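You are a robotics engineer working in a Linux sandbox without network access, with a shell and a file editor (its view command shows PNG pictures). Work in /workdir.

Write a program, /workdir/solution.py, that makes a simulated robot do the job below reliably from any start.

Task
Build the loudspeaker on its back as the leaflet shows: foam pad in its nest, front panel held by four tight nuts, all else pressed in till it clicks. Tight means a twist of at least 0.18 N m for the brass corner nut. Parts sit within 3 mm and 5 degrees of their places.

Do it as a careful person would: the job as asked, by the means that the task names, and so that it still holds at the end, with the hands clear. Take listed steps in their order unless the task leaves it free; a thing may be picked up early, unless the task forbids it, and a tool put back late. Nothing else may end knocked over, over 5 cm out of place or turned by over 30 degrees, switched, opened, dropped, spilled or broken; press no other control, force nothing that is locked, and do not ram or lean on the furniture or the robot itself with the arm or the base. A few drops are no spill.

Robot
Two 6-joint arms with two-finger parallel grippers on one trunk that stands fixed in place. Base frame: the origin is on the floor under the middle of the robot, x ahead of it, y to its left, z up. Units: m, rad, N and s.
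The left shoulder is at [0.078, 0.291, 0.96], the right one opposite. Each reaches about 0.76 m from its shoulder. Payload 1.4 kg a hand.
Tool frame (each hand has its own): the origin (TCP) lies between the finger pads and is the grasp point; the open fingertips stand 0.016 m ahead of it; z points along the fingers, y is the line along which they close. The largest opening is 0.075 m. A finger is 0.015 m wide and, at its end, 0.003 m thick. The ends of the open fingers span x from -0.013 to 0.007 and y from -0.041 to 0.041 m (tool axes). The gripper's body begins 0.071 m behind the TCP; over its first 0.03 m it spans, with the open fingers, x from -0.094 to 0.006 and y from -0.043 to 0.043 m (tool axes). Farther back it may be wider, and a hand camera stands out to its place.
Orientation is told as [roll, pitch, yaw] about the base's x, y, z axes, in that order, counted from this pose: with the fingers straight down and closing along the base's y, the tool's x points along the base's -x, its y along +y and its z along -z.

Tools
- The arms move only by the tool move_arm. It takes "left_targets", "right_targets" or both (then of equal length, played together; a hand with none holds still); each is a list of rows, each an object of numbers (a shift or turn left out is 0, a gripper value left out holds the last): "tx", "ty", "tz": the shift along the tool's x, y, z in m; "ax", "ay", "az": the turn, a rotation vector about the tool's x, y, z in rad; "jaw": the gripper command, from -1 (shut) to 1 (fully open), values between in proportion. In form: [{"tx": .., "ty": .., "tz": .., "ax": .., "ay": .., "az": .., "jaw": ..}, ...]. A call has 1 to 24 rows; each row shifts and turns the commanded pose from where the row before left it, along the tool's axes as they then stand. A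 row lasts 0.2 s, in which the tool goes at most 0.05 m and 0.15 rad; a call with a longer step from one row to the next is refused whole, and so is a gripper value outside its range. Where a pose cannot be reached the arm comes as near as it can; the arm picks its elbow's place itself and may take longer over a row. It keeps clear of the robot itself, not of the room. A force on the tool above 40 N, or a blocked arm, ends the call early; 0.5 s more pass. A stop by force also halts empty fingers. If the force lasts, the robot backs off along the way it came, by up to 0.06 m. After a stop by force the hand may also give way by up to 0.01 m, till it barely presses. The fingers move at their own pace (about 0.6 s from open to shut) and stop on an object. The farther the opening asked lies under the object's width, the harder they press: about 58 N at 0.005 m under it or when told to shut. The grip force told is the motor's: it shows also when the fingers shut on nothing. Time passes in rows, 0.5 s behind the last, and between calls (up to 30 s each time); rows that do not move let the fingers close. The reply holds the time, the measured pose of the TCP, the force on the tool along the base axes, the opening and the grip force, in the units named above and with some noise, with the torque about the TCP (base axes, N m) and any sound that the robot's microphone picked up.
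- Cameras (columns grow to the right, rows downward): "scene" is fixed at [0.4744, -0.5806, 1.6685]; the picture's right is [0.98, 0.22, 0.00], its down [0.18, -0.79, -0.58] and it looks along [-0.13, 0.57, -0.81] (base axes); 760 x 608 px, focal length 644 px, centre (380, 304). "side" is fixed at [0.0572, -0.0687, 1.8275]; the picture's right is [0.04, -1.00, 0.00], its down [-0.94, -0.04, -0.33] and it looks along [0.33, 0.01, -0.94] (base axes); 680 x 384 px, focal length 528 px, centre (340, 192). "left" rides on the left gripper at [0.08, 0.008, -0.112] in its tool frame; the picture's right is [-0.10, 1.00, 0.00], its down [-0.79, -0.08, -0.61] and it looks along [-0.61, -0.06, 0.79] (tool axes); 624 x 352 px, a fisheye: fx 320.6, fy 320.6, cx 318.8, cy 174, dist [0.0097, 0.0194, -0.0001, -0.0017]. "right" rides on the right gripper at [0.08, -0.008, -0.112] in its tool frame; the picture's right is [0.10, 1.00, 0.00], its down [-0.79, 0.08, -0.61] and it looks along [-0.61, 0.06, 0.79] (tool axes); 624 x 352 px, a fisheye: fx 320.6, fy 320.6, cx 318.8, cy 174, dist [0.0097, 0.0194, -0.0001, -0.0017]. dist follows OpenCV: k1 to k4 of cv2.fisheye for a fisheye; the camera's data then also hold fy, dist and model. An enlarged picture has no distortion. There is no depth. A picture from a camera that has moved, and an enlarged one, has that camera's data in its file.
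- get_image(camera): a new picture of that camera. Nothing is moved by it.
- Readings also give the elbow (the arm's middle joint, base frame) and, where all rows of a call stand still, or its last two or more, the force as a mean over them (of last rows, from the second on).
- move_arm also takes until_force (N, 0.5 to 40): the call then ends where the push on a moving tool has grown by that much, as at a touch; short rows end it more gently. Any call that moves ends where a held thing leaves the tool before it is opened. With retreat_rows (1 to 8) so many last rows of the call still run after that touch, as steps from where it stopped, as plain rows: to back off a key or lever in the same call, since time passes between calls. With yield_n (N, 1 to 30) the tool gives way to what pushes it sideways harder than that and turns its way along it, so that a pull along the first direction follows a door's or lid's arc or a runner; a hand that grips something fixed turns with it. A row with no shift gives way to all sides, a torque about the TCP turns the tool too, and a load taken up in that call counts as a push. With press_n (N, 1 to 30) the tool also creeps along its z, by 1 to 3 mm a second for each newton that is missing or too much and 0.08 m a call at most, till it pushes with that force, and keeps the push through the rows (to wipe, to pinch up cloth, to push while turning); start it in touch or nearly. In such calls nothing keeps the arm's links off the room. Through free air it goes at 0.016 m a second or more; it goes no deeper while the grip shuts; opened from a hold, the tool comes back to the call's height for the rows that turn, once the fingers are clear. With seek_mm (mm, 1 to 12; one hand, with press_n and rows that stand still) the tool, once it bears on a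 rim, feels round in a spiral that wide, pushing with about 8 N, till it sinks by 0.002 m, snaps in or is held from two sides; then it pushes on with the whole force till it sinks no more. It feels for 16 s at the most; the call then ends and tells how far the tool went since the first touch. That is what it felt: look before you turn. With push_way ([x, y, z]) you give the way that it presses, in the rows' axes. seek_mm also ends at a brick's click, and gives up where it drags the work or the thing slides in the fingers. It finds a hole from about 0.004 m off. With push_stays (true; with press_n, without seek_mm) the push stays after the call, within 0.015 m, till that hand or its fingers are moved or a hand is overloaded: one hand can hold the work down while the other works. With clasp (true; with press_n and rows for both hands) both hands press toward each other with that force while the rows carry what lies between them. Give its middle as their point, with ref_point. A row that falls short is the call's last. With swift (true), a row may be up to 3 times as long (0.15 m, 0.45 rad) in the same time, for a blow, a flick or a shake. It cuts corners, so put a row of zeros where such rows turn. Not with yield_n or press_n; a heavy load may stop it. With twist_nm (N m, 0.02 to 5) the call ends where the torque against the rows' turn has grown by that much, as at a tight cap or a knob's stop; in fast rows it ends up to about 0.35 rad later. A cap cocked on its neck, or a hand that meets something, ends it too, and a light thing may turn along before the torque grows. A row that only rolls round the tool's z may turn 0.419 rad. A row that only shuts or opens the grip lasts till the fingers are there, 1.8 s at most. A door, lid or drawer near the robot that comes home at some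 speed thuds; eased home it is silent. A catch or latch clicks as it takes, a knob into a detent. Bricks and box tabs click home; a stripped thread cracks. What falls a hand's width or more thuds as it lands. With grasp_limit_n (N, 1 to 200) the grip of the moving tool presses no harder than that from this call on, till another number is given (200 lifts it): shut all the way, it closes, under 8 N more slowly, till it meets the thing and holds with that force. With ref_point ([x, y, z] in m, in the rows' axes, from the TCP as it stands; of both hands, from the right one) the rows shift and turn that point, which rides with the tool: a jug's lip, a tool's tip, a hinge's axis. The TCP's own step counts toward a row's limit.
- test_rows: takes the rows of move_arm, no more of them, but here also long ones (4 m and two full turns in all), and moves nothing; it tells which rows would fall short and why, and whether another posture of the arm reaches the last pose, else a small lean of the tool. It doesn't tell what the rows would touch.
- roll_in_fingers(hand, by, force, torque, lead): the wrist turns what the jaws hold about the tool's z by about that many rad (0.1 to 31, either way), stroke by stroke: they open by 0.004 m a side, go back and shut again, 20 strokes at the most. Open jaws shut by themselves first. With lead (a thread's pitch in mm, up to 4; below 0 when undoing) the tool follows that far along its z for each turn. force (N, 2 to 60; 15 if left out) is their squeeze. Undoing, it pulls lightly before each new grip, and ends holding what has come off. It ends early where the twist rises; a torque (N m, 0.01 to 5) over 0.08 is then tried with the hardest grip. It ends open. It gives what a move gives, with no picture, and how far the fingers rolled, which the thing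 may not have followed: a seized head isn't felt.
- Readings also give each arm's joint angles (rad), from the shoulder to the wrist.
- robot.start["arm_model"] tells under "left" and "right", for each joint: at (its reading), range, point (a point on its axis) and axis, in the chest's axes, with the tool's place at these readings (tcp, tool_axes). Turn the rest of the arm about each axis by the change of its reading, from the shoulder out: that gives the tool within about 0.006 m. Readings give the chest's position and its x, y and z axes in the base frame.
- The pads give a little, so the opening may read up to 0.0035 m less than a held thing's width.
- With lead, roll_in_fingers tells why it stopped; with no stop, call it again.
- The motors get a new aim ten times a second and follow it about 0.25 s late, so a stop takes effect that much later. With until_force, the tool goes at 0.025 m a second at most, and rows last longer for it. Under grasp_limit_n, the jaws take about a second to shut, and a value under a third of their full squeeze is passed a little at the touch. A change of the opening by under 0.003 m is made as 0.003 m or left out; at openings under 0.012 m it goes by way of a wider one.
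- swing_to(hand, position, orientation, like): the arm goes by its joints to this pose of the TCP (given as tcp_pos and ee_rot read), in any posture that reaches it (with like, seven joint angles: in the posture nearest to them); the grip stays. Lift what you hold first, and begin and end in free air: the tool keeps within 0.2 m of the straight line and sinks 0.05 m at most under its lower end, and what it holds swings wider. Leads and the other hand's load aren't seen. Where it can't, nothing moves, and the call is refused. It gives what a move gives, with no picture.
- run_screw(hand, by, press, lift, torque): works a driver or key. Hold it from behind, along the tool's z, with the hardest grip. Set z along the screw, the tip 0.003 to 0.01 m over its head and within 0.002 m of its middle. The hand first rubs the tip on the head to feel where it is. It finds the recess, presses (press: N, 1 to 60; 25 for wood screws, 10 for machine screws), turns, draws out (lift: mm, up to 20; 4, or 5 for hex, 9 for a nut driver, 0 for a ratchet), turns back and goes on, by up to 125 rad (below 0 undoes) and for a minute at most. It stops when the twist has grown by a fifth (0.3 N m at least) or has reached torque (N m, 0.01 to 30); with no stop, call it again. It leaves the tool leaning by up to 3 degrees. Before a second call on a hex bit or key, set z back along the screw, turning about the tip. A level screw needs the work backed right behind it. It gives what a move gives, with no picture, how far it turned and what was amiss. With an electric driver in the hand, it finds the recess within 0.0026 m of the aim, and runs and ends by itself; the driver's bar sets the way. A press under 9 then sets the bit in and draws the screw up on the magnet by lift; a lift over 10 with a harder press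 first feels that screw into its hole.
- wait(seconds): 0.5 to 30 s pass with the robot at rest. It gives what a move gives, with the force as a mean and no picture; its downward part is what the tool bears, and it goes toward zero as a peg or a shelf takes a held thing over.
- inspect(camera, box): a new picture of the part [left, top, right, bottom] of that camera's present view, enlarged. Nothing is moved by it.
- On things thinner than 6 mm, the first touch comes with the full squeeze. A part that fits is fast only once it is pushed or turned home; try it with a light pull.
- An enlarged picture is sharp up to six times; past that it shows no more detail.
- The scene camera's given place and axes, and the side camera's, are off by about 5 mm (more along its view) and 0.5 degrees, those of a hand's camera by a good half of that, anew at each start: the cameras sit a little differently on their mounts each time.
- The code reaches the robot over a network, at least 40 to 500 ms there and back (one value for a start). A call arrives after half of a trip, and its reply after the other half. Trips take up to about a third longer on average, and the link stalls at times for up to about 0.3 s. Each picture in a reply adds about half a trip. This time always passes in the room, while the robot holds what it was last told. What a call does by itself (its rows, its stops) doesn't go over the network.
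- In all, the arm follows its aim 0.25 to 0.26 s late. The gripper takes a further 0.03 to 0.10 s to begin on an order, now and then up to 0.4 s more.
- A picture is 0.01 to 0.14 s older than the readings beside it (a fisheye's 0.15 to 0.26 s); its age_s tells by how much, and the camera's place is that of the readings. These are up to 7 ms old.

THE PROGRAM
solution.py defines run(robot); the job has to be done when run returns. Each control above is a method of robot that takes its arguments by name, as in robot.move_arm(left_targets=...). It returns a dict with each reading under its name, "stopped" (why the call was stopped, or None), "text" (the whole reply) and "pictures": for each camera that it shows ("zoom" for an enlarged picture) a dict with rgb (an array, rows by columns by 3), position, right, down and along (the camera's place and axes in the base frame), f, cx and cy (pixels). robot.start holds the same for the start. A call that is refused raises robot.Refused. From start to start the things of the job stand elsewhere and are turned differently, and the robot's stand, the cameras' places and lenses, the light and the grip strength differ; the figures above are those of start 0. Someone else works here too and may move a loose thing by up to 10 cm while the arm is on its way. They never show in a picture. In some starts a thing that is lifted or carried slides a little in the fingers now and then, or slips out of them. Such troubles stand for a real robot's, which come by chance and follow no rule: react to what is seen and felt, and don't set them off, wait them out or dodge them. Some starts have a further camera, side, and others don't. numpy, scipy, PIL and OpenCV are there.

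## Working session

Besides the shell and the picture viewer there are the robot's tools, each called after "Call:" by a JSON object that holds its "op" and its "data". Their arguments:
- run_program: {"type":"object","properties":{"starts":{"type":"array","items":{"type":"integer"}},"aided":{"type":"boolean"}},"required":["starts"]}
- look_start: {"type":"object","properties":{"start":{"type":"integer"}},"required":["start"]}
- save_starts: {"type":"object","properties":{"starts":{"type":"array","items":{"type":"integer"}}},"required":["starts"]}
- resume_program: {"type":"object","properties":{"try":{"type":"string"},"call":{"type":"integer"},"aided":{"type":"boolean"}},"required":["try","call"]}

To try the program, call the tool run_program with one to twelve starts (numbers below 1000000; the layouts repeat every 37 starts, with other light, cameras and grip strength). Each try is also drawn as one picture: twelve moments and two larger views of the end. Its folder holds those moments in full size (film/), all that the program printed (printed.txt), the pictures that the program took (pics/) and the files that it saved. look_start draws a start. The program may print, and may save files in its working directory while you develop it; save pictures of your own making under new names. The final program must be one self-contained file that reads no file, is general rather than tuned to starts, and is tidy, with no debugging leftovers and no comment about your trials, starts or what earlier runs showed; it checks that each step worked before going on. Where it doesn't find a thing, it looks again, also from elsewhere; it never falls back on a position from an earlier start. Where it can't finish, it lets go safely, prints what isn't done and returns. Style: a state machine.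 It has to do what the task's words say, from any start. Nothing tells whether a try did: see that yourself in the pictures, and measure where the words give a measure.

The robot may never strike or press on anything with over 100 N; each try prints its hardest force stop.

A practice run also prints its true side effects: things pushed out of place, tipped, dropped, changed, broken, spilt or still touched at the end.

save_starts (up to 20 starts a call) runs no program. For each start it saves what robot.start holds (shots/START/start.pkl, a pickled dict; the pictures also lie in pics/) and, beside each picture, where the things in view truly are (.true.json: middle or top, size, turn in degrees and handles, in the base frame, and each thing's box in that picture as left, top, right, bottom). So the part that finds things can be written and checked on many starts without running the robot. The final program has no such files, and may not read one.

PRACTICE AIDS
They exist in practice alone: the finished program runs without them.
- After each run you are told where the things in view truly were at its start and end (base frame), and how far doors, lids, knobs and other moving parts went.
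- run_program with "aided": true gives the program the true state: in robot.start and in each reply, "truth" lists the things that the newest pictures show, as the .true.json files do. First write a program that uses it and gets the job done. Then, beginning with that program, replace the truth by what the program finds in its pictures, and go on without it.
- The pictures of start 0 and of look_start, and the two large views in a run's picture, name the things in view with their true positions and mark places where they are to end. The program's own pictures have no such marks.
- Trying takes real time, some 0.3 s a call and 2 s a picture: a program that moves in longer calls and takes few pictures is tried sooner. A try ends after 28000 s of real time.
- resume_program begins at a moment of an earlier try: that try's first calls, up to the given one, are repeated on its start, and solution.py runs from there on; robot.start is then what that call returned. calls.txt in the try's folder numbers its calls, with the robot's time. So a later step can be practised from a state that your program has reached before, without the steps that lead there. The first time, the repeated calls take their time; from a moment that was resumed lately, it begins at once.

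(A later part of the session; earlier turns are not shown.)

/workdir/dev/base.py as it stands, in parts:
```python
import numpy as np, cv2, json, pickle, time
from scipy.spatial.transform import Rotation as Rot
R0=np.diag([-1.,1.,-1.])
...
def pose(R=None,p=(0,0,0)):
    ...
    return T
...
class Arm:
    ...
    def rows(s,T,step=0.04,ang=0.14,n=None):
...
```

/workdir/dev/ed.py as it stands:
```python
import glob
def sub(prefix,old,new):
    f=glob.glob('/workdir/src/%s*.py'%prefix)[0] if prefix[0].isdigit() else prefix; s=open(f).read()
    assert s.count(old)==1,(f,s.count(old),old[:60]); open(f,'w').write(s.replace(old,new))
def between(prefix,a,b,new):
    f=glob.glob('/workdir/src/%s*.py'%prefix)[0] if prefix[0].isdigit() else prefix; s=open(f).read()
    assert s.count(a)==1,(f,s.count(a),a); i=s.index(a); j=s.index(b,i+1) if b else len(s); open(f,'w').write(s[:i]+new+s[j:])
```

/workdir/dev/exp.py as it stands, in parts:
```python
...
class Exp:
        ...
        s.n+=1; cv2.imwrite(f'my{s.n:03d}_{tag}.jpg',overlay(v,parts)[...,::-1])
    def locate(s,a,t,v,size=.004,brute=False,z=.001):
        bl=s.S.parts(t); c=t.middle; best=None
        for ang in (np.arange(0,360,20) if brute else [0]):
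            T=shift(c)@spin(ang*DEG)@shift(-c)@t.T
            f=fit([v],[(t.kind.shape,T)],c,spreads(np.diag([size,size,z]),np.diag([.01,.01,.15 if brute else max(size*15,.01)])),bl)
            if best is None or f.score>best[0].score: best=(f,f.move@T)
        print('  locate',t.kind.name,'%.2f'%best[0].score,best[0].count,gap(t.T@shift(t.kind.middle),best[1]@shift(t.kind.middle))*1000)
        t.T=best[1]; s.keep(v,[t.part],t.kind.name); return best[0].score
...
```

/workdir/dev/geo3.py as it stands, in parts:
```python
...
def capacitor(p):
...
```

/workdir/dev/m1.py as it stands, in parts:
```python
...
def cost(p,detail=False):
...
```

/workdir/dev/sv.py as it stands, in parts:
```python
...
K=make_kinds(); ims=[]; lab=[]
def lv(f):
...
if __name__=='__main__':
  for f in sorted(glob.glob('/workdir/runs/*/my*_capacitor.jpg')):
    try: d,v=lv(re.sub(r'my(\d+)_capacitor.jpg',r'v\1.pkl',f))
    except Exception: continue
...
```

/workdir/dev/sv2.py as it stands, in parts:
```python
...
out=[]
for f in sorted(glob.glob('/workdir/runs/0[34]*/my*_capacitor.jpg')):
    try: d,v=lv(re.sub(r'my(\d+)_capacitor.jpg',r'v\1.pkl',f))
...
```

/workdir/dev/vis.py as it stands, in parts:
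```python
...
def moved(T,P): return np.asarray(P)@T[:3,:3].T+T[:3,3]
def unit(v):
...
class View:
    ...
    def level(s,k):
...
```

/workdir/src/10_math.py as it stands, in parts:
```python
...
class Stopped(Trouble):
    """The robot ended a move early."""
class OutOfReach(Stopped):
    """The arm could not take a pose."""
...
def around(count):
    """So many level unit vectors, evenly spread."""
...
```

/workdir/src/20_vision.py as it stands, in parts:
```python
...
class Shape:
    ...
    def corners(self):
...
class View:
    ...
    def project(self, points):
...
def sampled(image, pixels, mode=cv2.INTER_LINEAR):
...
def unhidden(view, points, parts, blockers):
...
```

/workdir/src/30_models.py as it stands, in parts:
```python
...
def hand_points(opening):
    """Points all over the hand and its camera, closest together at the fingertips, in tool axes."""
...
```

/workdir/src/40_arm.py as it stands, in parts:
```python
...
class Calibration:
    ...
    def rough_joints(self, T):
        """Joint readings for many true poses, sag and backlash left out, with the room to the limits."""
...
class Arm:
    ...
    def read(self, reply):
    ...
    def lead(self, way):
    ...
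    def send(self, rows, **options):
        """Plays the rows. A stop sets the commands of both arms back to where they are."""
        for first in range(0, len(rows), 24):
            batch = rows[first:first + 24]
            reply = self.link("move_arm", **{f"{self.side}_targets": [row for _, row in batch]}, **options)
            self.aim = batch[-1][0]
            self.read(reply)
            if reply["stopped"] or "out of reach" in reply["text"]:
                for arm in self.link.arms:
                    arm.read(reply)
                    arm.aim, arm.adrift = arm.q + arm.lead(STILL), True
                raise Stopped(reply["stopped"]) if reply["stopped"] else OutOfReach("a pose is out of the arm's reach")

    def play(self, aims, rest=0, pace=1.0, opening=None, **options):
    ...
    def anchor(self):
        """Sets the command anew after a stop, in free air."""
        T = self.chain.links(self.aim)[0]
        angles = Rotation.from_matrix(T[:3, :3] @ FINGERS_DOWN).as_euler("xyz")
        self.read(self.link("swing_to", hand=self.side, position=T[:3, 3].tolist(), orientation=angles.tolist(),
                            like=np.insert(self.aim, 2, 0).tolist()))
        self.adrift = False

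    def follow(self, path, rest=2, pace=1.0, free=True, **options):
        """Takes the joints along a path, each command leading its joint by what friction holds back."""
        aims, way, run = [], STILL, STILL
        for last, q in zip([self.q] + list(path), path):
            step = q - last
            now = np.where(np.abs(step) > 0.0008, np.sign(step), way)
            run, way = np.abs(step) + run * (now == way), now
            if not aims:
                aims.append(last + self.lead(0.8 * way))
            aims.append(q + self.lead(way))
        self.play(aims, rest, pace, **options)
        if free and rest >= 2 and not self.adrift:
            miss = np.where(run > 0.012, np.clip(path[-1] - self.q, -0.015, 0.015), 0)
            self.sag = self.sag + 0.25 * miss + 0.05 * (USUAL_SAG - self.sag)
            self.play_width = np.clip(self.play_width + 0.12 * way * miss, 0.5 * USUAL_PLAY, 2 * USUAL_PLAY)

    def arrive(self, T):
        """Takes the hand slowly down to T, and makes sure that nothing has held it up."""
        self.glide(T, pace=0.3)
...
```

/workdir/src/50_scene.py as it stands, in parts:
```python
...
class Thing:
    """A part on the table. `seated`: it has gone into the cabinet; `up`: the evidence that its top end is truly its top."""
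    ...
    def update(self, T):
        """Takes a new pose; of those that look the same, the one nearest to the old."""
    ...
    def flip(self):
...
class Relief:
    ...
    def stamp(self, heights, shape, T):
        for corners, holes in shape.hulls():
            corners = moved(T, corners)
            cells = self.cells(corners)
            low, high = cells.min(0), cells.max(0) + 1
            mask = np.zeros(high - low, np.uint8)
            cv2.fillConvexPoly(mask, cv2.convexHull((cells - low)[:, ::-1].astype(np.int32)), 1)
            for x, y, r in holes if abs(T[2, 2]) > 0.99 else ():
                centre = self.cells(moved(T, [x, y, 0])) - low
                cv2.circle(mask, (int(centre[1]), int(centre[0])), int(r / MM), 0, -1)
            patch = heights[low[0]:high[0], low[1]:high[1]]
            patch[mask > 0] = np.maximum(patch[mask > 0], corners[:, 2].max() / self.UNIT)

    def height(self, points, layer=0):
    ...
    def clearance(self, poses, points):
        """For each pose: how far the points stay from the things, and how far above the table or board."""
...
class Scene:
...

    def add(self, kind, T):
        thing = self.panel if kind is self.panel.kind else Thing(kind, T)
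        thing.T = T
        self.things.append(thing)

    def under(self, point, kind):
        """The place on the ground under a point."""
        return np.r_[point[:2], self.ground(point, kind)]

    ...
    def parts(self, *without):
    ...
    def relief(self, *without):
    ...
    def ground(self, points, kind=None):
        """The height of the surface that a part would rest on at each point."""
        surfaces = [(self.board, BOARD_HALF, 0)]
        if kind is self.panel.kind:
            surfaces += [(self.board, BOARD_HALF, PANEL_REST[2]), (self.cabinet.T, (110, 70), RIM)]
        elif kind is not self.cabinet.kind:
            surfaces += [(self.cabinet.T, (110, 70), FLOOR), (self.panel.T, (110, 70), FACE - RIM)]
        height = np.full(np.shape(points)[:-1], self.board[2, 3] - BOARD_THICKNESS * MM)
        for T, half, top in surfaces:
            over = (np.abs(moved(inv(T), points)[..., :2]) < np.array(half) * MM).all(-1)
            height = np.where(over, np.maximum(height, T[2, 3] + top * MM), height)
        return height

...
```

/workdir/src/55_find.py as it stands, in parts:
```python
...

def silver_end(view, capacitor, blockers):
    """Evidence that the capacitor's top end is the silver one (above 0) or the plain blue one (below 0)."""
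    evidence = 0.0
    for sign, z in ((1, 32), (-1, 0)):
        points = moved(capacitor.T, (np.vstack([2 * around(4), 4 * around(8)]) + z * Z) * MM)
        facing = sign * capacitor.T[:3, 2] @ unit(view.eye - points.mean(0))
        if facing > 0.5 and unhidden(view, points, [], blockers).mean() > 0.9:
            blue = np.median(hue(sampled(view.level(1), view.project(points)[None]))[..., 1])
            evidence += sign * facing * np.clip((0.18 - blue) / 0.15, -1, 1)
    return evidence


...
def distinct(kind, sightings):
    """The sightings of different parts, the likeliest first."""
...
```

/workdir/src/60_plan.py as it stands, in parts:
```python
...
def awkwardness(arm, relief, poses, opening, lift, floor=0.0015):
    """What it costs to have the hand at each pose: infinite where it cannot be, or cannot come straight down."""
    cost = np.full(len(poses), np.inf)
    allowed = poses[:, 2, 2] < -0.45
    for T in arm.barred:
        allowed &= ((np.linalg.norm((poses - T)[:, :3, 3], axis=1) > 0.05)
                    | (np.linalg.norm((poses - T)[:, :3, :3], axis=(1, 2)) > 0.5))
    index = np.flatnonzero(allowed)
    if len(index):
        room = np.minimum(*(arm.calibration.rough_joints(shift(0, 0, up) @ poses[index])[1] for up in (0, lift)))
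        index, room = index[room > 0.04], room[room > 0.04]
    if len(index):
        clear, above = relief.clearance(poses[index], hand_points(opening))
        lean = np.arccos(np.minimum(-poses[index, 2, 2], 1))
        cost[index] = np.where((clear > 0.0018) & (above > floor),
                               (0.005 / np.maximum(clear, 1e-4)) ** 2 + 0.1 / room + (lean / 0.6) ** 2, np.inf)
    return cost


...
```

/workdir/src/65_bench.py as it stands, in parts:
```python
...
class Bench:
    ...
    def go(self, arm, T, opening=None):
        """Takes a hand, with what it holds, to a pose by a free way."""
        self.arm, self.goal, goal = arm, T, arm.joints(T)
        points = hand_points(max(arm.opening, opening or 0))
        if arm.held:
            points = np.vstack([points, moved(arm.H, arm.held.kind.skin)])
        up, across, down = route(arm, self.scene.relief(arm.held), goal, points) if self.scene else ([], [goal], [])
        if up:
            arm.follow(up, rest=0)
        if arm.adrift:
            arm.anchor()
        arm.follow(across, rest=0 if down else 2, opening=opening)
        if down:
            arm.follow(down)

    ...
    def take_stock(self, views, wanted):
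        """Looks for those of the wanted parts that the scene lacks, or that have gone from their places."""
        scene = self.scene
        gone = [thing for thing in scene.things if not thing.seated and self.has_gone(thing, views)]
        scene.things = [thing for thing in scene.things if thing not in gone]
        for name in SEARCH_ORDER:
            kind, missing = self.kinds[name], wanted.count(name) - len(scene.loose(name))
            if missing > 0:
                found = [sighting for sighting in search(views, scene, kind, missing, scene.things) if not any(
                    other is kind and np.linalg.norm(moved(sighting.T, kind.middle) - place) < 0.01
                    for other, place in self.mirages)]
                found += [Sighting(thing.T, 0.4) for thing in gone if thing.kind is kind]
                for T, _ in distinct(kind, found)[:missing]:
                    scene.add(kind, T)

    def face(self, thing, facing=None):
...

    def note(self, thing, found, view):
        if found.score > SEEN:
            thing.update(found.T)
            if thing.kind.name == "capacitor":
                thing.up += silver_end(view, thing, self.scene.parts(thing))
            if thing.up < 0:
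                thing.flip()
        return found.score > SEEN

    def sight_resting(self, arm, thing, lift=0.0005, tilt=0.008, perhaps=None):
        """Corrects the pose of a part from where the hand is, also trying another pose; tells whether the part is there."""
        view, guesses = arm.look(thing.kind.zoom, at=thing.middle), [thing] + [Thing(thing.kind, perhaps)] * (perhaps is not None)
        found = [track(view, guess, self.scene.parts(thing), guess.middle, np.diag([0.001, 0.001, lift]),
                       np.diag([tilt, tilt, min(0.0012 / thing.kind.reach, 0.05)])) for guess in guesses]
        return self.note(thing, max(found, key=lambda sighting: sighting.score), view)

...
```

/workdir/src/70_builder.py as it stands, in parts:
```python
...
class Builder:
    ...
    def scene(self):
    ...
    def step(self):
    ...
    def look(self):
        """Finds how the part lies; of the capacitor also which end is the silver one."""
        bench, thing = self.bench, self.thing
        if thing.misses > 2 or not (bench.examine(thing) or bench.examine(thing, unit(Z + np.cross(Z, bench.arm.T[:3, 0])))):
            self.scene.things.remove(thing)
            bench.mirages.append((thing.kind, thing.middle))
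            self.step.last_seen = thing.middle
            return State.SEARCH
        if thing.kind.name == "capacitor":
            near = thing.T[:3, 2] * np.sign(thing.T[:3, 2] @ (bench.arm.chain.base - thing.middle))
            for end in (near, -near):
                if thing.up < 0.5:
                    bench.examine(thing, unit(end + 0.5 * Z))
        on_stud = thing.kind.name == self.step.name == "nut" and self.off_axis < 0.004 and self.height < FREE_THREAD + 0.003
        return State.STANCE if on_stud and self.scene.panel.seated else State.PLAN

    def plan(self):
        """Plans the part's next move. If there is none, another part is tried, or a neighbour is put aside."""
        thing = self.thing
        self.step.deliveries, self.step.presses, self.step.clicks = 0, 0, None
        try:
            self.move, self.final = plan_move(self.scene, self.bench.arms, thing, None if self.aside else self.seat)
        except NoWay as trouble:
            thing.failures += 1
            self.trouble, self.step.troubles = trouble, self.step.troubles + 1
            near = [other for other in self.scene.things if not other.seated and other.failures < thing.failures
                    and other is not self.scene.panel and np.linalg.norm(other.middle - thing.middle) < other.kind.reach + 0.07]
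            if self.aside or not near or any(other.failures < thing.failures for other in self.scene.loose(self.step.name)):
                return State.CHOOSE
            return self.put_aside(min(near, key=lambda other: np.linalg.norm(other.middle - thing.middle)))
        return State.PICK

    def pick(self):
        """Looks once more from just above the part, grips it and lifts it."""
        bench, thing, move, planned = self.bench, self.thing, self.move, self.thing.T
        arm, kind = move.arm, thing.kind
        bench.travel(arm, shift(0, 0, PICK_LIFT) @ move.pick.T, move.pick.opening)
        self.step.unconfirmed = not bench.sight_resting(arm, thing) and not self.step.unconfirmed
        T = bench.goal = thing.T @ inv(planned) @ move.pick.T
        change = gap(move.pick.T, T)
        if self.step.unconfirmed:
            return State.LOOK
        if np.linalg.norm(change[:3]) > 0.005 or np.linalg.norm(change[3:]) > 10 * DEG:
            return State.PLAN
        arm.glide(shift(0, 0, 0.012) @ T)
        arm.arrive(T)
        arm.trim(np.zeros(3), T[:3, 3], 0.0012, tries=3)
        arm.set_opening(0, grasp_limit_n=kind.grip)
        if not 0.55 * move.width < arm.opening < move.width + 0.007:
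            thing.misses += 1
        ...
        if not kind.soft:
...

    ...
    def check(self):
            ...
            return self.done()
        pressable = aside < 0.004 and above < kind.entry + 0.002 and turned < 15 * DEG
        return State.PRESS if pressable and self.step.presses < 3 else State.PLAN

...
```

View /workdir/view/m.png

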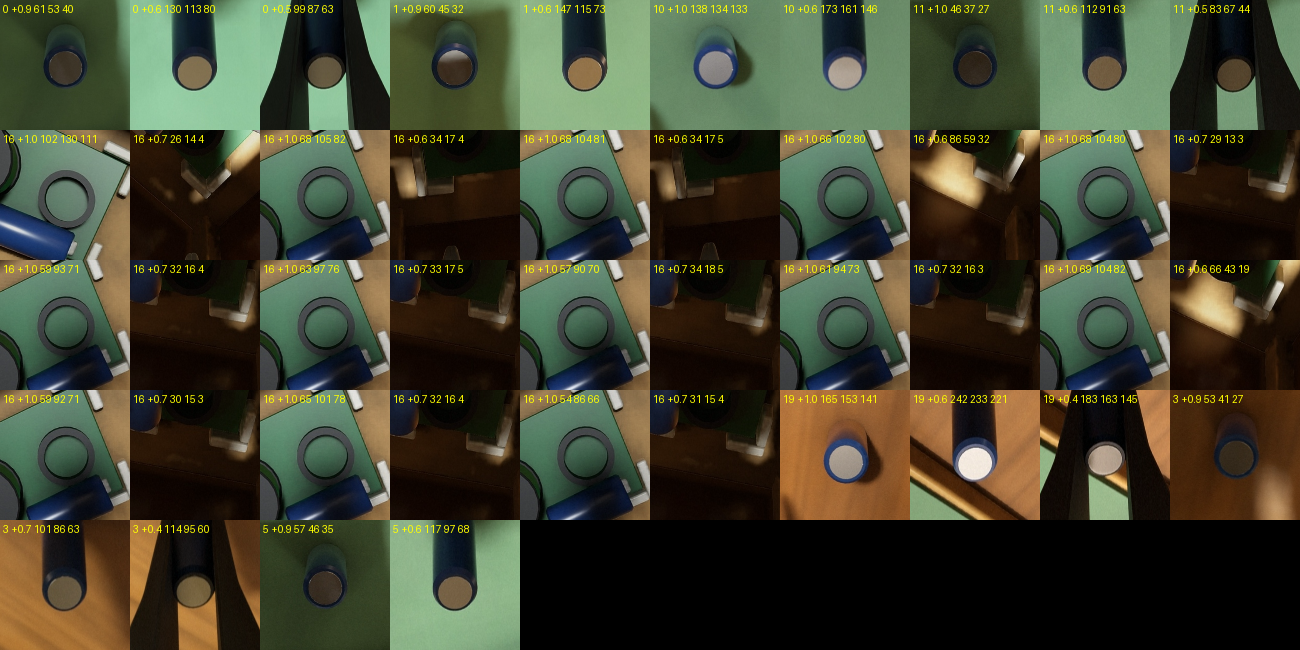

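```bash
cd /workdir/dev; cat > e61.py <<'E'
from ed import *
sub('40','''        """Plays the rows. A stop sets the commands of both arms back to where they are."""''','''        """Plays the rows. A stop sets the commands of both arms back to where they are; a pose out of reach does not."""''')
sub('40','''            if reply["stopped"] or "out of reach" in reply["text"]:
                for arm in self.link.arms:
                    arm.read(reply)
                    arm.aim, arm.adrift = arm.q + arm.lead(STILL), True
                raise Stopped(reply["stopped"]) if reply["stopped"] else OutOfReach("a pose is out of the arm's reach")
''','''            if reply["stopped"]:
                for arm in self.link.arms:
                    arm.read(reply)
                    arm.aim, arm.adrift = arm.q + arm.lead(STILL), True
                raise Stopped(reply["stopped"])
            if "out of reach" in reply["text"]:
                self.aim, self.adrift = self.q + self.lead(STILL), True
                self.anchor()
                raise OutOfReach("a pose is out of the arm's reach")
''')
sub('40','''        """Sets the command anew after a stop, in free air."""
''','''        """Sets the command anew after a stop, in free air."""
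        self.aim = np.clip(self.aim, *(self.chain.range + (0.02, -0.02)).T)
''')
sub('40','''            self.play_width = np.clip(self.play_width + 0.12 * way * miss, 0.5 * USUAL_PLAY, 2 * USUAL_PLAY)
''','''            self.play_width = np.clip(self.play_width + 0.12 * way * miss, 0.5 * USUAL_PLAY, 2 * USUAL_PLAY)
            if np.abs(self.sag - USUAL_SAG).max() > 0.015:
                self.sag, self.adrift = USUAL_SAG.copy(), True
''')
sub('65','''        points = hand_points(max(arm.opening, opening or 0))
''','''        if arm.calibration.rough_joints(T)[1] < 0:
            raise OutOfReach("a pose is out of the arm's reach")
        points = hand_points(max(arm.opening, opening or 0))
''')
between('55','def silver_end(','def locate(','''def shows_blue(view, kind, T, blockers):
    """Whether the capacitor's blue sleeve is to be seen at this pose."""
    points = moved(T, kind.middle + 0.87 * (kind.corners - kind.middle))
    blue = hue(sampled(view.level(1), view.project(points)[None]))[0, :, 1] > 0.08
    seen = unhidden(view, points, [], blockers)
    return (blue & seen).sum() >= 0.2 * seen.sum()


def silver_end(view, capacitor, blockers):
    """Evidence that the capacitor's top end is the silver one (above 0) or the plain blue one (below 0)."""
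    evidence = 0.0
    for sign, z in ((1, 32), (-1, 0)):
        points = moved(capacitor.T, (np.vstack([2 * around(4), 4 * around(8)]) + z * Z) * MM)
        facing = sign * capacitor.T[:3, 2] @ unit(view.eye - points.mean(0))
        if facing > 0.5 and unhidden(view, points, [], blockers).mean() > 0.9:
            blue = np.median(hue(sampled(view.level(1), view.project(points)[None])) @ (-0.5, 1))
            evidence += sign * min(2.5 * (facing - 0.45), 1) * np.clip((0.07 - blue) / 0.12, -1, 1)
    return evidence


''')
between('65','    def note(','    def sight_resting(','''    def note(self, thing, found, view):
        """Takes over a sighting of a part, if it is credible."""
        others, blue = self.scene.parts(thing), thing.kind.name == "capacitor"
        if found.score <= SEEN or blue and not shows_blue(view, thing.kind, found.T, others):
            return False
        thing.update(found.T)
        if blue:
            thing.up += silver_end(view, thing, others)
        return True

''')
sub('70','                if thing.up < 0.5:','                if abs(thing.up) < 0.7:')
sub('70','''        self.step.deliveries, self.step.presses, self.step.clicks = 0, 0, None
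''','''        self.step.deliveries, self.step.presses, self.step.clicks = 0, 0, None
        if thing.up < 0:
            thing.flip()
''')
sub('70','''        if self.step.unconfirmed:
            return State.LOOK
        if np.linalg.norm(change[:3]) > 0.005 or np.linalg.norm(change[3:]) > 10 * DEG:''','''        if self.step.unconfirmed:
            thing.misses += 1
            return State.LOOK
        if np.linalg.norm(change[:3]) > 0.005 or np.linalg.norm(change[3:]) > 10 * DEG or thing.up < 0:''')
sub('70','''        pressable = aside < 0.004 and above < kind.entry + 0.002 and turned < 15 * DEG
''','''        pressable = aside < 0.004 and above < kind.entry + 0.002 and turned < 15 * DEG and thing.up >= 0
''')
sub('10','from scipy.spatial.transform import Rotation','from scipy.spatial import ConvexHull\nfrom scipy.spatial.transform import Rotation')
sub('50','''            patch = heights[low[0]:high[0], low[1]:high[1]]
            patch[mask > 0] = np.maximum(patch[mask > 0], corners[:, 2].max() / self.UNIT)
''','''            patch, top = heights[low[0]:high[0], low[1]:high[1]], corners[:, 2].max()
            if abs(T[2, 2]) < 0.998:
                faces, places = ConvexHull(corners).equations, (np.argwhere(mask) + low) * MM + self.ORIGIN
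                faces = faces[faces[:, 2] > 0.6]
                top = (-(places @ faces[:, :2].T + faces[:, 3]) / faces[:, 2]).min(1, initial=top)
            patch[mask > 0] = np.maximum(patch[mask > 0], top / self.UNIT)
''')
sub('50','''(self.panel.T, (110, 70), FACE - RIM)]
''','''(self.panel.T, (110, 70), FACE - RIM)]
            surfaces += [(thing.T, (27, 40), 6) for thing in self.assembly if thing.kind.name == "crossover"]
''')
sub('60','''        cost[index] = np.where((clear > 0.0018) & (above > floor),
                               (0.005 / np.maximum(clear, 1e-4)) ** 2 + 0.1 / room + (lean / 0.6) ** 2, np.inf)
''','''        blind = relief.clearance(poses[index], np.linspace(arm.eye, FINGERTIP, 20)[6:-3])[0] < 0.002
        cost[index] = np.where((clear > 0.0018) & (above > floor),
                               (0.005 / np.maximum(clear, 1e-4)) ** 2 + 0.1 / room + (lean / 0.6) ** 2 + 5 * blind, np.inf)
''')
sub('65','''                found += [Sighting(thing.T, 0.4) for thing in gone if thing.kind is kind]
                for T, _ in distinct(kind, found)[:missing]:
                    scene.add(kind, T)
''','''                known = [thing for thing in gone if thing.kind is kind]
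                for T, _ in distinct(kind, found + [Sighting(thing.T, 0.4) for thing in known])[:missing]:
                    scene.add(next((thing for thing in known if thing.T is T), Thing(kind, T)))
''')
between('50','    def add(self, kind, T):','    def under(','''    def add(self, thing):
        if thing.kind is self.panel.kind:
            self.panel = thing
        self.things.append(thing)

''')
E
python3 e61.py; grep -n "\.add(" *.py ../src/* | cut -c1-150; export OMP_NUM_THREADS=1 OPENBLAS_NUM_THREADS=1
cat > sv3.py <<'E'
from sv import *
out={}
for f in sorted(glob.glob('/workdir/runs/0[34]*/my*_capacitor.jpg')):
    try: d,v=lv(re.sub(r'my(\d+)_capacitor.jpg',r'v\1.pkl',f))
    except Exception: continue
    T=[T for n,T,s in d['things'] if n=='capacitor']
    if not T: continue
    T=T[0]; kind=K['capacitor']; bl=[(K[n].shape,P) for n,P,s in d['things'] if n!='capacitor']
    points = moved(T, kind.middle + 0.87 * (kind.corners - kind.middle))
    blue = hue(sampled(v.level(1), v.project(points)[None]))[0, :, 1] > 0.08
    seen = unhidden(v, points, [], bl)
    out.setdefault(f.split('/')[3],[]).append('%d/%d(%.1f)'%((blue&seen).sum(),seen.sum(),silver_end(v,Thing(kind,T),bl)))
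for k,v in out.items(): print(k,*v[:22])
E
python3 sv3.py
```

```text
e61.py:101:                    scene.add(kind, T)
e61.py:104:                    scene.add(next((thing for thing in known if thing.T is T), Thing(kind, T)))
mv.py:12:        if st.startswith(('INSERT','SET_DOWN','SLIDE')): touched.add(st.split()[1])
names.py:9:            used.add(s.get_name())
../src/65_bench.py:147:                    scene.add(next((thing for thing in known if thing.T is T), Thing(kind, T)))
041_start0 79/80(0.0) 54/80(0.5) 80/80(0.0) 50/53(0.0) 38/80(1.0) 42/80(0.5) 40/64(0.0)
041_start1 76/80(0.0) 78/80(-0.3) 45/80(1.0) 76/80(0.0) 53/53(0.0) 37/80(1.0) 33/80(0.3) 31/62(0.0)
041_start10 80/80(0.0) 79/80(0.5) 80/80(0.0) 63/63(0.0) 46/80(0.8) 45/80(0.3) 37/64(0.0)
041_start11 80/80(0.0) 61/80(0.0) 63/80(0.0) 46/60(0.0) 13/54(0.0) 80/80(0.0) 47/80(0.5) 38/80(0.9) 0/17(0.0) 38/80(1.0) 37/80(0.5) 31/62(0.0)
041_start16 74/80(0.0) 63/80(0.6) 80/80(0.0) 61/63(0.0) 0/62(0.9) 0/48(0.6) 0/40(0.8) 0/40(0.5) 0/40(0.9) 0/40(0.5) 0/40(0.8) 0/40(0.4) 0/40(0.9) 0/40(0.6) 0/40(0.9) 0/40(0.6) 0/40(0.9) 0/40(0.6) 0/40(0.9) 0/40(0.6) 0/40(0.9) 0/40(0.6)
041_start19 80/80(0.0) 78/80(0.5) 75/80(0.2) 35/49(0.5) 80/80(0.0) 80/80(0.0) 44/48(0.0) 32/80(1.0) 38/80(0.3) 36/60(0.0)
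041_start3 78/80(0.0) 58/80(0.3) 68/80(0.0) 27/48(0.0) 78/80(0.0) 48/80(1.0) 7/48(1.0) 40/80(1.0) 28/80(0.5) 15/60(0.0)
041_start5 78/80(0.0) 60/80(0.5) 54/80(0.0) 11/48(0.0) 80/80(0.0) 80/80(0.0) 61/61(0.0) 38/80(1.0) 39/80(0.5) 32/61(0.0)
041_start7 80/80(0.0) 80/80(-0.6) 78/80(0.0) 79/80(-1.0) 48/48(1.0)
```

```bash
cd /workdir/runs; for s in 0 3; do awk '/^INSERT capacitor/{p=1} /^CHECK capacitor/{p=0} p' 041_start$s/log.txt | cut -c1-120; done
```

```text
INSERT capacitor c152 t254 u61 r627
   held 0.77 [-0.0 0.0 -0.1 -0.1 1.5 0.1] w 14.7 err [0.1 0.0 2.9] y47 t2 #18
   cabinet 0.66/274 [1.2 1.4 -0.1] [4.6 1.9 3.0] total [-79.2 1.3 16.3] true [-79.0 -1.0 -1553.3] #19
   held 0.73 [0.3 -0.3 0.2 1.7 8.3 -0.9] w 14.7 err [1.2 0.3 2.8] y47 t1 #20
   cabinet 0.62/189 [-0.9 -0.3 -0.2] [3.3 2.5 1.4] total [-80.1 1.0 17.8] true [-79.0 -1.0 -1553.3] #21
   trim -75/26/-1 [2.8 0.6 7.9] -> [1.8 -3.3 6.1] 6 calls
   lower [-0.4 -2.9 7.3]
   rub [0.1 1.0 7.3] d0.4 -> [-1.3 0.3 5.0] Fz 3.1
   rub [0.6 0.4 5.0] d0.5 -> [-1.7 0.7 4.8] Fz 3.1
   rub [0.8 -1.3 4.8] d0.7 -> [3.9 -2.9 5.9] Fz 1.3
   rub [-0.2 1.4 5.9] d0.8 -> [3.1 -2.6 4.7] Fz 4.2
   rub [-1.8 0.3 4.7] d0.9 -> [3.3 -3.0 4.7] Fz 4.2
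   rub [0.2 0.1 4.7] d1.5 -> [2.8 -2.6 4.7] Fz 4.6
   rub [-1.0 2.0 4.7] d1.6 -> [2.8 -1.9 4.5] Fz 5.7
   rub [-1.6 -1.0 4.5] d3.2 -> [2.2 -0.7 3.8] Fz 7.3
   rub [0.7 1.3 3.8] d1.6 -> [4.5 -0.2 4.4] Fz 4.8
   rub [-2.4 0.7 4.4] d1.6 -> [3.1 -1.9 4.5] Fz 5.2
   rub [-0.3 -1.2 4.5] d1.6 -> [2.8 -2.2 4.5] Fz 5.0
   rub [-0.0 2.4 4.5] d3.2 -> [1.7 -1.0 3.5] Fz 8.1
   rub [-2.5 -0.8 3.5] d1.6 -> [3.3 -2.0 4.7] Fz 5.1
   rub [1.1 0.3 4.7] d1.6 -> [4.1 -0.3 4.6] Fz 5.6
   rub [-2.0 1.9 4.6] d1.6 -> [3.7 -0.2 4.4] Fz 6.5
   rub [-1.2 -2.3 4.4] d3.2 -> [-2.7 -3.0 3.6] Fz 4.0
   rub [2.2 2.0 3.6] d1.4 -> [0.8 0.2 3.7] Fz 2.4
   rub [-3.1 0.1 3.7] d1.6 -> [-0.1 -0.4 3.5] Fz 2.3
   rub [2.3 -2.1 3.5] d1.6 -> [1.8 -1.2 1.4] Fz -0.3
   in [1.8 -1.2 1.4]
   in [0.4 -1.3 0.0]
   push 4 [0.8 -1.3 -0.7] [ 1.1 -0.9  8.6]
      ! 189 heard: snap
   push 9 [-0.3 -1.1 -2.5] [ 1.4 -1.5 11.2]
   jaw 38 -> 37.8
INSERT capacitor c157 t282 u68 r605
   held 0.77 [-0.5 -0.3 -0.4 2.1 -14.7 -0.9] w 14.6 err [0.1 1.6 2.2] y30 t2 #20
   cabinet 0.61/277 [0.9 1.1 0.2] [3.5 3.0 4.2] total [-0.6 0.5 2.1] true [0.0 0.0 -1570.8] #21
   held 0.74 [0.8 -0.3 -0.3 -17.7 62.0 8.1] w 14.6 err [-0.1 0.6 1.0] y30 t1 #22
   cabinet 0.58/157 [0.8 -1.2 0.4] [0.8 -0.5 -2.9] total [0.2 -0.5 -0.8] true [0.0 0.0 -1570.8] #23
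   trim -76/26/-0 [-0.8 2.6 6.1] -> [-2.2 1.1 1.2] 6 calls
   lower [-2.2 0.9 7.3]
   rub [0.9 -0.4 7.3] d0.4 -> [-2.8 1.9 4.9] Fz 2.0
   rub [0.5 -0.2 4.9] d0.8 -> [-1.1 1.9 4.8] Fz 2.2
   rub [0.5 -1.6 4.8] d1.1 -> [0.3 -1.8 4.8] Fz 1.3
   rub [0.6 1.7 4.8] d2.1 -> [2.4 1.2 3.9] Fz 5.6
   rub [-1.9 -0.6 3.9] d1.1 -> [2.8 0.3 4.7] Fz 4.2
   rub [0.0 -1.0 4.7] d1.6 -> [-0.7 -1.0 4.5] Fz 4.2
   rub [-0.2 2.2 4.5] d1.5 -> [-0.3 0.0 4.4] Fz 3.5
   rub [-0.9 -2.1 4.4] d3.2 -> [-2.7 -4.2 4.5] Fz 3.4
   rub [2.0 1.2 4.5] d1.4 -> [-1.5 -3.8 4.6] Fz 6.8
   rub [-1.4 1.6 4.6] d1.6 -> [-1.7 0.9 3.9] Fz 6.3
   rub [1.4 -2.1 3.9] d1.6 -> [4.3 -5.7 5.0] Fz 1.0
   rub [0.0 2.5 5.0] d2.3 -> [1.5 1.3 3.3] Fz 5.1
   rub [-2.3 -1.5 3.3] d1.3 -> [1.7 -0.8 4.8] Fz 3.5
   rub [1.9 0.6 4.8] d1.6 -> [1.5 0.7 4.5] Fz 3.5
   rub [-2.0 1.8 4.5] d1.6 -> [-1.8 3.3 3.6] Fz 1.5
   rub [0.0 -2.9 3.6] d3.1 -> [-1.0 -0.0 0.3] Fz 3.7
   in [-1.0 -0.0 0.3]
   in [-0.6 1.5 0.2]
   push 4 [-1.6 0.8 -0.5] [-0.4  0.   5.1]
   push 9 [-2.2 1.9 -2.4] [-0.4 -0.5  9.3]
      ! 192 heard: snap
   push 15 [-3.5 3.5 -5.0] [-1.  -0.4 16.7]
   jaw 38 -> 38.5
```

```bash
cd /workdir/dev; python3 - <<'E'
from ed import *
sub('55','>= 0.2 * seen.sum()','>= 0.1 * seen.sum()')
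E
cd /workdir/runs; for s in 0; do awk '/^INSERT panel/{p=1} /^CHECK panel/{p=0} p' 041_start$s/log.txt | cut -c1-110 | awk 'NR<22||NR>38'; done;  awk '/^INSERT panel/{p=1} /^CHECK panel/{p=0} p' 041_start11/log.txt | cut -c1-110 | awk 'NR<16||NR>30'; sed -n 862,925p 041_start11/log.txt | cut -c1-110 | awk 'NR<24||NR>40'
```

```text
INSERT panel c244 t390 u63 r912
   held 0.79 [0.1 0.0 -0.0 -0.7 1.7 0.5] w 26.2 err [-0.5 -2.8 1.0] y-90 t0 #31
   cabinet 0.57/217 [1.5 1.4 -0.1] [0.5 -1.0 3.3] total [-78.3 2.0 15.7] true [-79.0 -1.0 -1553.3] #32
   held 0.82 [0.0 0.1 -0.1 -0.1 -0.0 -0.3] w 26.2 err [-0.8 -3.5 1.5] y-89 t0 #33
   cabinet 0.56/202 [0.0 0.8 0.2] [-1.2 -0.9 1.6] total [-78.2 2.7 17.3] true [-79.0 -1.0 -1553.3] #34
   trim -0/15/-3 [1.1 3.7 5.0] -> [0.9 -0.4 6.8] 1 calls
   lower [0.9 1.5 21.6]
   rub [-0.5 -0.9 21.6] d0.4 -> [0.2 -0.9 20.1] Fz -0.4
   rub [-0.8 1.3 20.1] d0.4 -> [-0.1 1.1 18.6] Fz -0.4
   rub [0.2 -1.7 18.6] d0.5 -> [-0.9 0.4 18.8] Fz -1.1
   rub [1.5 0.9 18.8] d1.4 -> [-1.8 -0.6 17.4] Fz 3.2
   rub [-0.1 0.3 17.4] d1.0 -> [-1.7 -0.6 17.5] Fz 0.3
   rub [1.9 -0.6 17.5] d1.2 -> [-0.5 -0.8 17.2] Fz 0.7
   rub [-0.2 2.2 17.2] d1.5 -> [-0.3 -0.8 17.0] Fz -0.4
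   rub [-1.3 -1.9 17.0] d3.2 -> [-3.1 -1.9 13.3] Fz 0.0
   in [-3.1 -1.9 13.3]
   rub [0.7 0.7 7.2] d0.4 -> [0.2 0.9 7.0] Fz 6.1
   rub [-1.1 -0.4 7.0] d0.4 -> [0.6 0.2 7.5] Fz 5.3
   rub [-0.5 -1.6 7.5] d0.6 -> [0.8 -0.1 7.6] Fz 5.2
   rub [0.2 1.6 7.6] d1.5 -> [-2.1 -0.2 6.5] Fz 5.5
   rub [0.0 -0.2 6.5] d0.9 -> [-0.9 -0.7 7.1] Fz 3.8
   rub [-2.6 2.1 7.7] d1.6 -> [-1.8 0.0 7.1] Fz 2.0
   rub [1.2 -3.1 7.1] d3.2 -> [-0.4 -1.0 7.6] Fz 2.4
   TROUBLE Trouble('the panel does not go in')
RECOVER panel c287 t448 u64 r1133
panel: the panel does not go in
INSERT panel c290 t453 u64 r1150
   held 0.80 [0.1 -0.1 -0.7 7.3 -4.0 3.2] w 26.2 err [0.6 -0.6 0.9] y-89 t0 #35
   cabinet 0.57/253 [-1.7 -2.3 0.3] [0.7 -0.9 -7.2] total [-79.8 0.4 10.1] true [-79.0 0.0 -1553.3] #36
   held 0.83 [0.0 -0.5 0.1 -1.6 0.4 -0.9] w 26.2 err [0.7 -0.9 1.2] y-89 t0 #37
   cabinet 0.60/194 [-0.1 -0.2 0.3] [-0.5 -0.1 0.2] total [-79.9 0.2 10.3] true [-79.0 0.0 -1553.3] #38
   trim -0/15/-2 [0.3 1.6 5.1] -> [1.1 -1.1 7.0] 2 calls
   lower [0.7 -0.4 22.0]
   rub [-0.8 0.5 22.0] d0.4 -> [-0.5 0.8 21.4] Fz 0.5
   rub [-0.0 -0.6 21.4] d0.4 -> [-0.6 1.1 21.2] Fz 1.2
   rub [0.4 -1.6 21.2] d0.6 -> [0.2 -0.9 21.9] Fz -0.4
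   rub [0.7 1.7 21.9] d1.3 -> [-0.9 0.6 19.2] Fz 2.4
   rub [-1.0 -1.2 19.2] d0.8 -> [-0.8 -1.2 19.6] Fz 0.2
   rub [1.9 -0.3 19.6] d0.8 -> [1.0 0.9 18.9] Fz 0.8
   rub [-1.3 1.4 18.9] d0.9 -> [-0.6 0.5 16.5] Fz -1.1
   in [-0.6 0.5 16.5]
   in [-0.7 1.1 1.5]
   push 3 [0.8 2.5 1.0] [ 1.3 -2.1  4. ]
   jaw 49 -> 49.0
INSERT panel c295 t496 u73 r1054
   held 0.82 [-0.0 0.2 0.1 -1.4 -0.0 -0.8] w 26.0 err [-0.1 -0.2 0.7] y-89 t0 #41
   cabinet 0.49/215 [1.0 0.3 -0.1] [0.7 1.3 -5.1] total [-77.6 0.2 11.6] true [-78.0 0.0 -1553.3] #42
   held 0.81 [0.2 -0.2 0.0 -0.7 0.7 0.8] w 26.0 err [0.5 -0.9 0.8] y-90 t0 #43
   cabinet 0.20/157 [-0.4 0.0 0.3] [-0.5 1.9 7.6] total [-78.2 0.2 19.2] true [-78.0 0.0 -1553.3] #44
   trim 1/16/2 [-3.5 -2.4 3.4] -> [-0.5 0.4 3.6] 6 calls
   lower [-1.3 0.3 21.0]
   rub [1.0 -0.2 21.0] d0.4 -> [-1.5 -0.0 20.9] Fz 1.8
   rub [0.6 0.6 20.9] d0.6 -> [-1.0 0.5 21.0] Fz 0.5
   rub [0.7 -1.4 21.0] d0.8 -> [0.1 -3.3 20.1] Fz 0.9
   rub [0.6 1.7 20.1] d1.4 -> [0.6 -0.8 19.2] Fz 3.7
   rub [-1.9 0.2 19.2] d1.0 -> [-0.8 -2.1 19.4] Fz 1.1
   rub [1.7 0.1 19.4] d1.1 -> [1.4 -1.3 19.8] Fz 1.1
   rub [-0.9 2.0 19.8] d1.3 -> [-0.3 -1.6 19.7] Fz 1.8
   rub [-1.3 -0.4 19.7] d3.2 -> [-1.2 -1.0 18.5] Fz 3.7
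   rub [-0.2 2.2 8.2] d1.6 -> [-0.5 -0.2 8.1] Fz 1.7
   rub [-0.7 -2.2 8.1] d3.2 -> [-1.5 -2.0 4.8] Fz 3.7
   rub [2.1 1.1 4.8] d1.6 -> [-0.5 -0.6 4.4] Fz 2.4
   rub [-2.0 1.4 4.4] d1.6 -> [-2.6 -0.4 3.7] Fz 0.4
   rub [1.6 -1.7 3.7] d1.6 -> [-0.6 -1.6 4.5] Fz 2.5
   rub [0.8 2.5 4.5] d3.2 -> [-0.3 2.2 0.9] Fz 1.5
   in [-0.3 2.2 0.9]
   push 3 [-1.2 -1.2 1.1] [0.3 0.4 2.4]
   jaw 49 -> 49.2
   jaw 0 -> 28.8
   see tube r -0/35/-0 0.60 moved [0.9 -0.2 0.3] 0.6deg tilt 1 err [0.8 3.0 1.0] y-143 t0 #221
INSERT tube c1128 t2097 u103 r4183
   held 0.63 [-0.0 0.5 -0.0 -1.4 1.0 1.0] w 28.8 err [-0.2 0.5 1.6] y-101 t1 #222
   cabinet 0.07/318 [-0.8 -2.0 -0.0] [1.6 2.4 0.5] total [-79.0 -4.8 -52.3] true [-79.0 -5.0 -1623.2] #223
   held 0.61 [0.0 -0.4 -0.1 1.8 3.1 -1.3] w 28.8 err [0.4 0.4 1.6] y-101 t1 #224
   cabinet 0.48/402 [0.4 -0.1 0.1] [0.8 2.0 -0.8] total [-78.8 -4.8 -53.0] true [-79.0 -5.0 -1623.2] #225
   trim 41/36/-1 [-3.5 2.7 0.2] -> [0.1 1.0 5.4] 6 calls
   lower [-0.4 0.5 29.3]
   rub [0.6 -0.8 29.3] d0.4 -> [0.4 -0.7 29.1] Fz 3.3
   rub [-0.9 1.2 29.1] d0.4 -> [-0.5 0.8 29.1] Fz 2.6
   rub [0.4 -1.6 29.1] d0.5 -> [0.4 -1.0 29.1] Fz 1.8
   rub [0.6 1.7 29.1] d1.1 -> [1.1 -0.8 28.8] Fz 4.0
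   rub [-1.9 0.1 28.8] d0.8 -> [0.7 -0.8 29.0] Fz 4.6
   rub [1.7 0.0 29.0] d1.1 -> [3.0 -0.8 29.4] Fz 1.0
   rub [-1.2 1.7 29.4] d1.0 -> [1.7 0.4 29.3] Fz 4.1
   rub [-1.4 -1.7 29.3] d2.6 -> [-10.2 -5.6 19.6] Fz 5.9
   in [-10.2 -5.6 19.6]
   rub [0.8 0.5 20.2] d0.4 -> [-7.8 -4.0 20.5] Fz 4.1
   rub [0.5 0.8 20.5] d1.4 -> [-7.2 -3.3 20.6] Fz 2.0
   rub [1.0 -0.4 20.6] d1.6 -> [-5.6 -3.5 20.5] Fz 1.7
   rub [1.4 1.2 20.5] d3.2 -> [-5.3 -3.4 20.2] Fz 4.3
   rub [-0.2 0.4 20.2] d1.6 -> [-6.0 -2.7 20.3] Fz 3.7
   rub [-1.4 2.2 20.2] d1.6 -> [-6.5 -0.7 20.4] Fz 2.2
   rub [1.5 -2.6 20.4] d3.2 -> [-3.3 -4.7 19.5] Fz 3.9
   TROUBLE Trouble('the tube does not go in')
RECOVER tube c1176 t2167 u104 r4422
tube: the tube does not go in
INSERT tube c1179 t2172 u105 r4439
   held 0.50 [-4.6 0.6 2.6 1.2 -242.0 -2.5] w 27.2 err [-1.0 -1.3 2.5] y-112 t16 #226
   cabinet 0.55/395 [0.5 1.6 0.5] [2.7 1.8 2.1] total [-78.3 -3.2 -50.9] true [-78.0 -5.0 -1623.2] #227
   held 0.57 [0.2 -0.5 0.1 3.2 4.3 -1.3] w 27.2 err [-0.1 -0.7 2.7] y-113 t3 #228
   cabinet 0.53/445 [-0.5 -1.7 0.7] [1.7 2.0 -3.3] total [-79.1 -4.6 -54.3] true [-78.0 -5.0 -1623.2] #229
   trim 41/28/-1 [-16.3 -8.9 13.6] -> [1.8 2.0 1.1] 6 calls
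   lower [1.2 1.9 28.8]
   rub [-0.5 -0.8 28.8] d0.4 -> [0.8 1.3 28.0] Fz 7.5
   rub [-1.2 -0.3 28.0] d0.7 -> [0.0 1.6 28.1] Fz 6.5
   rub [0.1 -1.7 28.1] d0.9 -> [2.0 0.1 28.1] Fz 6.1
   rub [-0.4 1.1 28.1] d2.1 -> [0.8 0.9 27.8] Fz 8.6
   rub [-1.8 -0.7 27.8] d1.2 -> [1.6 0.3 28.2] Fz 7.5
   rub [0.4 -1.4 28.2] d1.5 -> [2.3 -0.7 28.1] Fz 7.3
   rub [-1.1 1.8 28.1] d1.6 -> [1.2 1.3 28.3] Fz 8.2
   rub [-1.2 -2.0 28.3] d3.2 -> [-1.1 -0.5 26.8] Fz 8.5
   rub [2.3 0.8 26.8] d1.6 -> [2.4 0.8 28.2] Fz 8.6
   rub [-2.4 0.5 28.2] d1.6 -> [-0.2 1.3 27.3] Fz -0.9
   rub [1.0 -2.4 27.3] d1.6 -> [1.4 -0.3 27.5] Fz 2.0
   rub [0.1 2.5 27.5] d3.2 -> [-0.1 4.1 21.3] Fz 1.2
```

```bash
cd /workdir/dev; cat sl; ./sl 041_start3 285 345 | cut -c1-170; echo; ./sl 041_start10 48 80 | cut -c1-170
```

```text
#!/usr/bin/env python3
"""short log: sl RUN_START from_line to_line"""
import sys,re
L=open('/workdir/runs/%s/log.txt'%sys.argv[1]).read().split('\n')[int(sys.argv[2])-1:int(sys.argv[3])]; out=''
for l in L:
    l=l.strip(); w=l.split(); b=re.findall(r'\[([^\]]*)\]',l)
    if not w or re.search(r'stops so far: \d+$',l) or w[0] in('stock','haul','cal') or w[0].endswith(':'): continue
    m=re.match(r'^([A-Z_]+) (\w*) ?c(\d+) t(\d+)',l)
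    if m: out+='\n%s c%s '%(m[1],m[3])
    elif w[0]=='rub': out+='r(%s|%s) '%(b[1],w[-1])
    elif w[0]=='cabinet' and b: out+='cab%s(%s) '%(w[1][1:4],b[0])
    elif w[0]=='push': out+='p%s(%s) '%(w[1],b[0])
    elif w[0]=='see': out+='see %s%s %s t%s e(%s) %s%s '%(w[2],w[3],w[4][1:],w[w.index('tilt')+1],b[1] if len(b)>1 else '',' '.join(x for x in w if re.match(r't\d',x)),w[-1])
    elif w[0]=='held': out+='held%s e(%s) %s%s '%(w[1][1:],b[1] if len(b)>1 else '',w[-2],w[-1])
    elif w[0]=='!': pass
    else: out+=l[:130]+' '
print(out)
tighten -27/2/1 [1.6 -0.8 6.8] w 20.3 F [-2.9  5.  -0.1] Mz +0.340 lag [9.0 22.1 -21.9 -4.6 -4.7 -48.9] tighten -29/2/1 [1.2 -0.8 7.0] w 20.3 F [-1.4  2.5 -0.2] Mz +0.520
LOOK c403 see r-75/-10/-0 .67 t0 e(2.3 -1.5 -0.2) t0#67 
PLAN c408 plan nut right 3.7 final 90/30/0 45/30/0 G [-4.3 0.0 20.4] open [44.5 44.5] 
PICK c408 see r90/30/0 .60 t1 e(1.9 0.3 -0.6) t0#68 trim 90/29/0 [-0.3 0.3 0.6] -> [-0.3 0.3 0.6] 0 calls jaw 0 -> 20.9 see r90/29/-0 .60 t1 e(2.9 0.8 0.6) t1#69 
INSERT c417 TROUBLE Stopped('stopped in row 9 (right hand): the held thing left the tool; the commanded pose is now the measured one') 
RECOVER c419 jaw 12 -> 12.0 
LOOK c424 see l-150/-10/0 .23 t2 e(-32.6 -59.4 0.7) t0#70 see l-60/16/0 .23 t2 e(-32.6 -59.4 0.7) t0#71 
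SEARCH c431 search tube 8 0.65[-80.2 -228.8 13.9] 0.15[126.6 -193.4 18.2] 0.13[-197.5 -438.7 2.6] search nut 8 0.41[-30.6 -281.2 8.7] 0.39[-30.7 -216.5 8.7] 0.36[86.4 184
LOOK c443 see r-106/-10/0 .28 t18 e(-71.9 -23.1 -3.2) t0#72 see r-15/17/0 .50 t14 e(-76.1 -27.2 1.8) t0#73 
PLAN c450 plan nut right 3.2 final -16/16/-0 45/30/0 G [-4.3 0.0 20.4] open [44.5 44.5] 
PICK c450 see r-16/16/-0 .53 t14 e(-77.1 -26.4 1.6) t0#74 trim -16/17/-0 [-0.5 0.1 -1.2] -> [-0.5 0.1 -1.2] 0 calls jaw 0 -> 15.3 see r-17/17/-1 .26 t14 e(-76.2 -23.2 1.5
RECOVER c457 jaw 12 -> 12.0 
SEARCH c462 search ring 5 0.61[56.4 -298.7 3.7] search tweeter 5 0.47[-37.5 -106.3 15.3] 0.39[-55.0 -101.6 15.5] 0.31[-69.5 -88.0 104.0] search tube 5 0.44[-84.6 -343.1 1
LOOK c474 see r-105/-10/0 .02 t12 e(-107.2 -18.9 -2.3) t0#76 see r-15/17/0 .08 t12 e(-107.2 -18.9 -2.3) t0#77 
SEARCH c481 search woofer 23 0.59[61.9 -158.6 31.3] 0.26[94.2 -167.9 40.7] 0.17[169.2 553.3 30.4] search tweeter 23 0.57[-54.8 -100.0 14.8] 0.15[199.0 531.2 4.9] search n
LOOK c533 see r150/-10/-1 .45 t0 e(0.5 0.1 0.7) t0#78 
PLAN c536 plan nut left 3.6 final -165/-10/-0 -150/-10/0 G [-1.9 0.0 21.5] open [44.5 44.5] 
PICK c536 see l-165/-10/1 .39 t1 e(0.4 2.9 0.3) t0#79 trim -165/-10/-0 [-1.1 -0.1 1.0] -> [-0.5 -0.9 1.9] 1 calls 


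LOOK c80 see r75/-10/-1 .68 t0 e(-3.3 3.9 -0.2) t0#6 
PLAN c84 plan crossover right 3.7 final 60/30/0 60/30/0 G [-4.7 7.8 29.4] open [50.0 50.0] 
PICK c84 see r60/29/0 .65 t0 e(-4.5 3.9 -0.2) t0#7 trim 61/30/0 [-1.2 0.6 -0.4] -> [-1.2 0.6 -0.4] 0 calls jaw 0 -> 27.7 see r61/30/0 .65 t0 e(-4.5 4.6 0.1) t0#8 
INSERT c93 TROUBLE Stopped('stopped in row 1 (right hand): the held thing left the tool; the commanded pose is now the measured one') 
RECOVER c95 jaw 12 -> 12.1 
LOOK c100 see r75/-10/-0 .68 t0 e(-3.7 3.2 -0.2) t0#9 
PLAN c103 plan crossover right 3.7 final 45/30/0 60/30/0 G [-4.7 7.8 29.4] open [50.0 50.0] 
PICK c103 see r46/30/-0 .67 t0 e(-2.9 3.8 0.0) t0#10 trim 46/30/0 [-0.1 0.7 -0.5] -> [-0.1 0.7 -0.5] 0 calls jaw 0 -> 27.7 see r46/30/0 .63 t0 e(-2.4 3.8 -0.1) t0#11 
INSERT c112 TROUBLE Stopped('stopped in row 1 (right hand): the held thing left the tool; the commanded pose is now the measured one') 
RECOVER c114 jaw 12 -> 12.1 
LOOK c119 see r75/-10/-0 .70 t0 e(-4.0 2.8 -0.5) t0#12 
PLAN c122 
```

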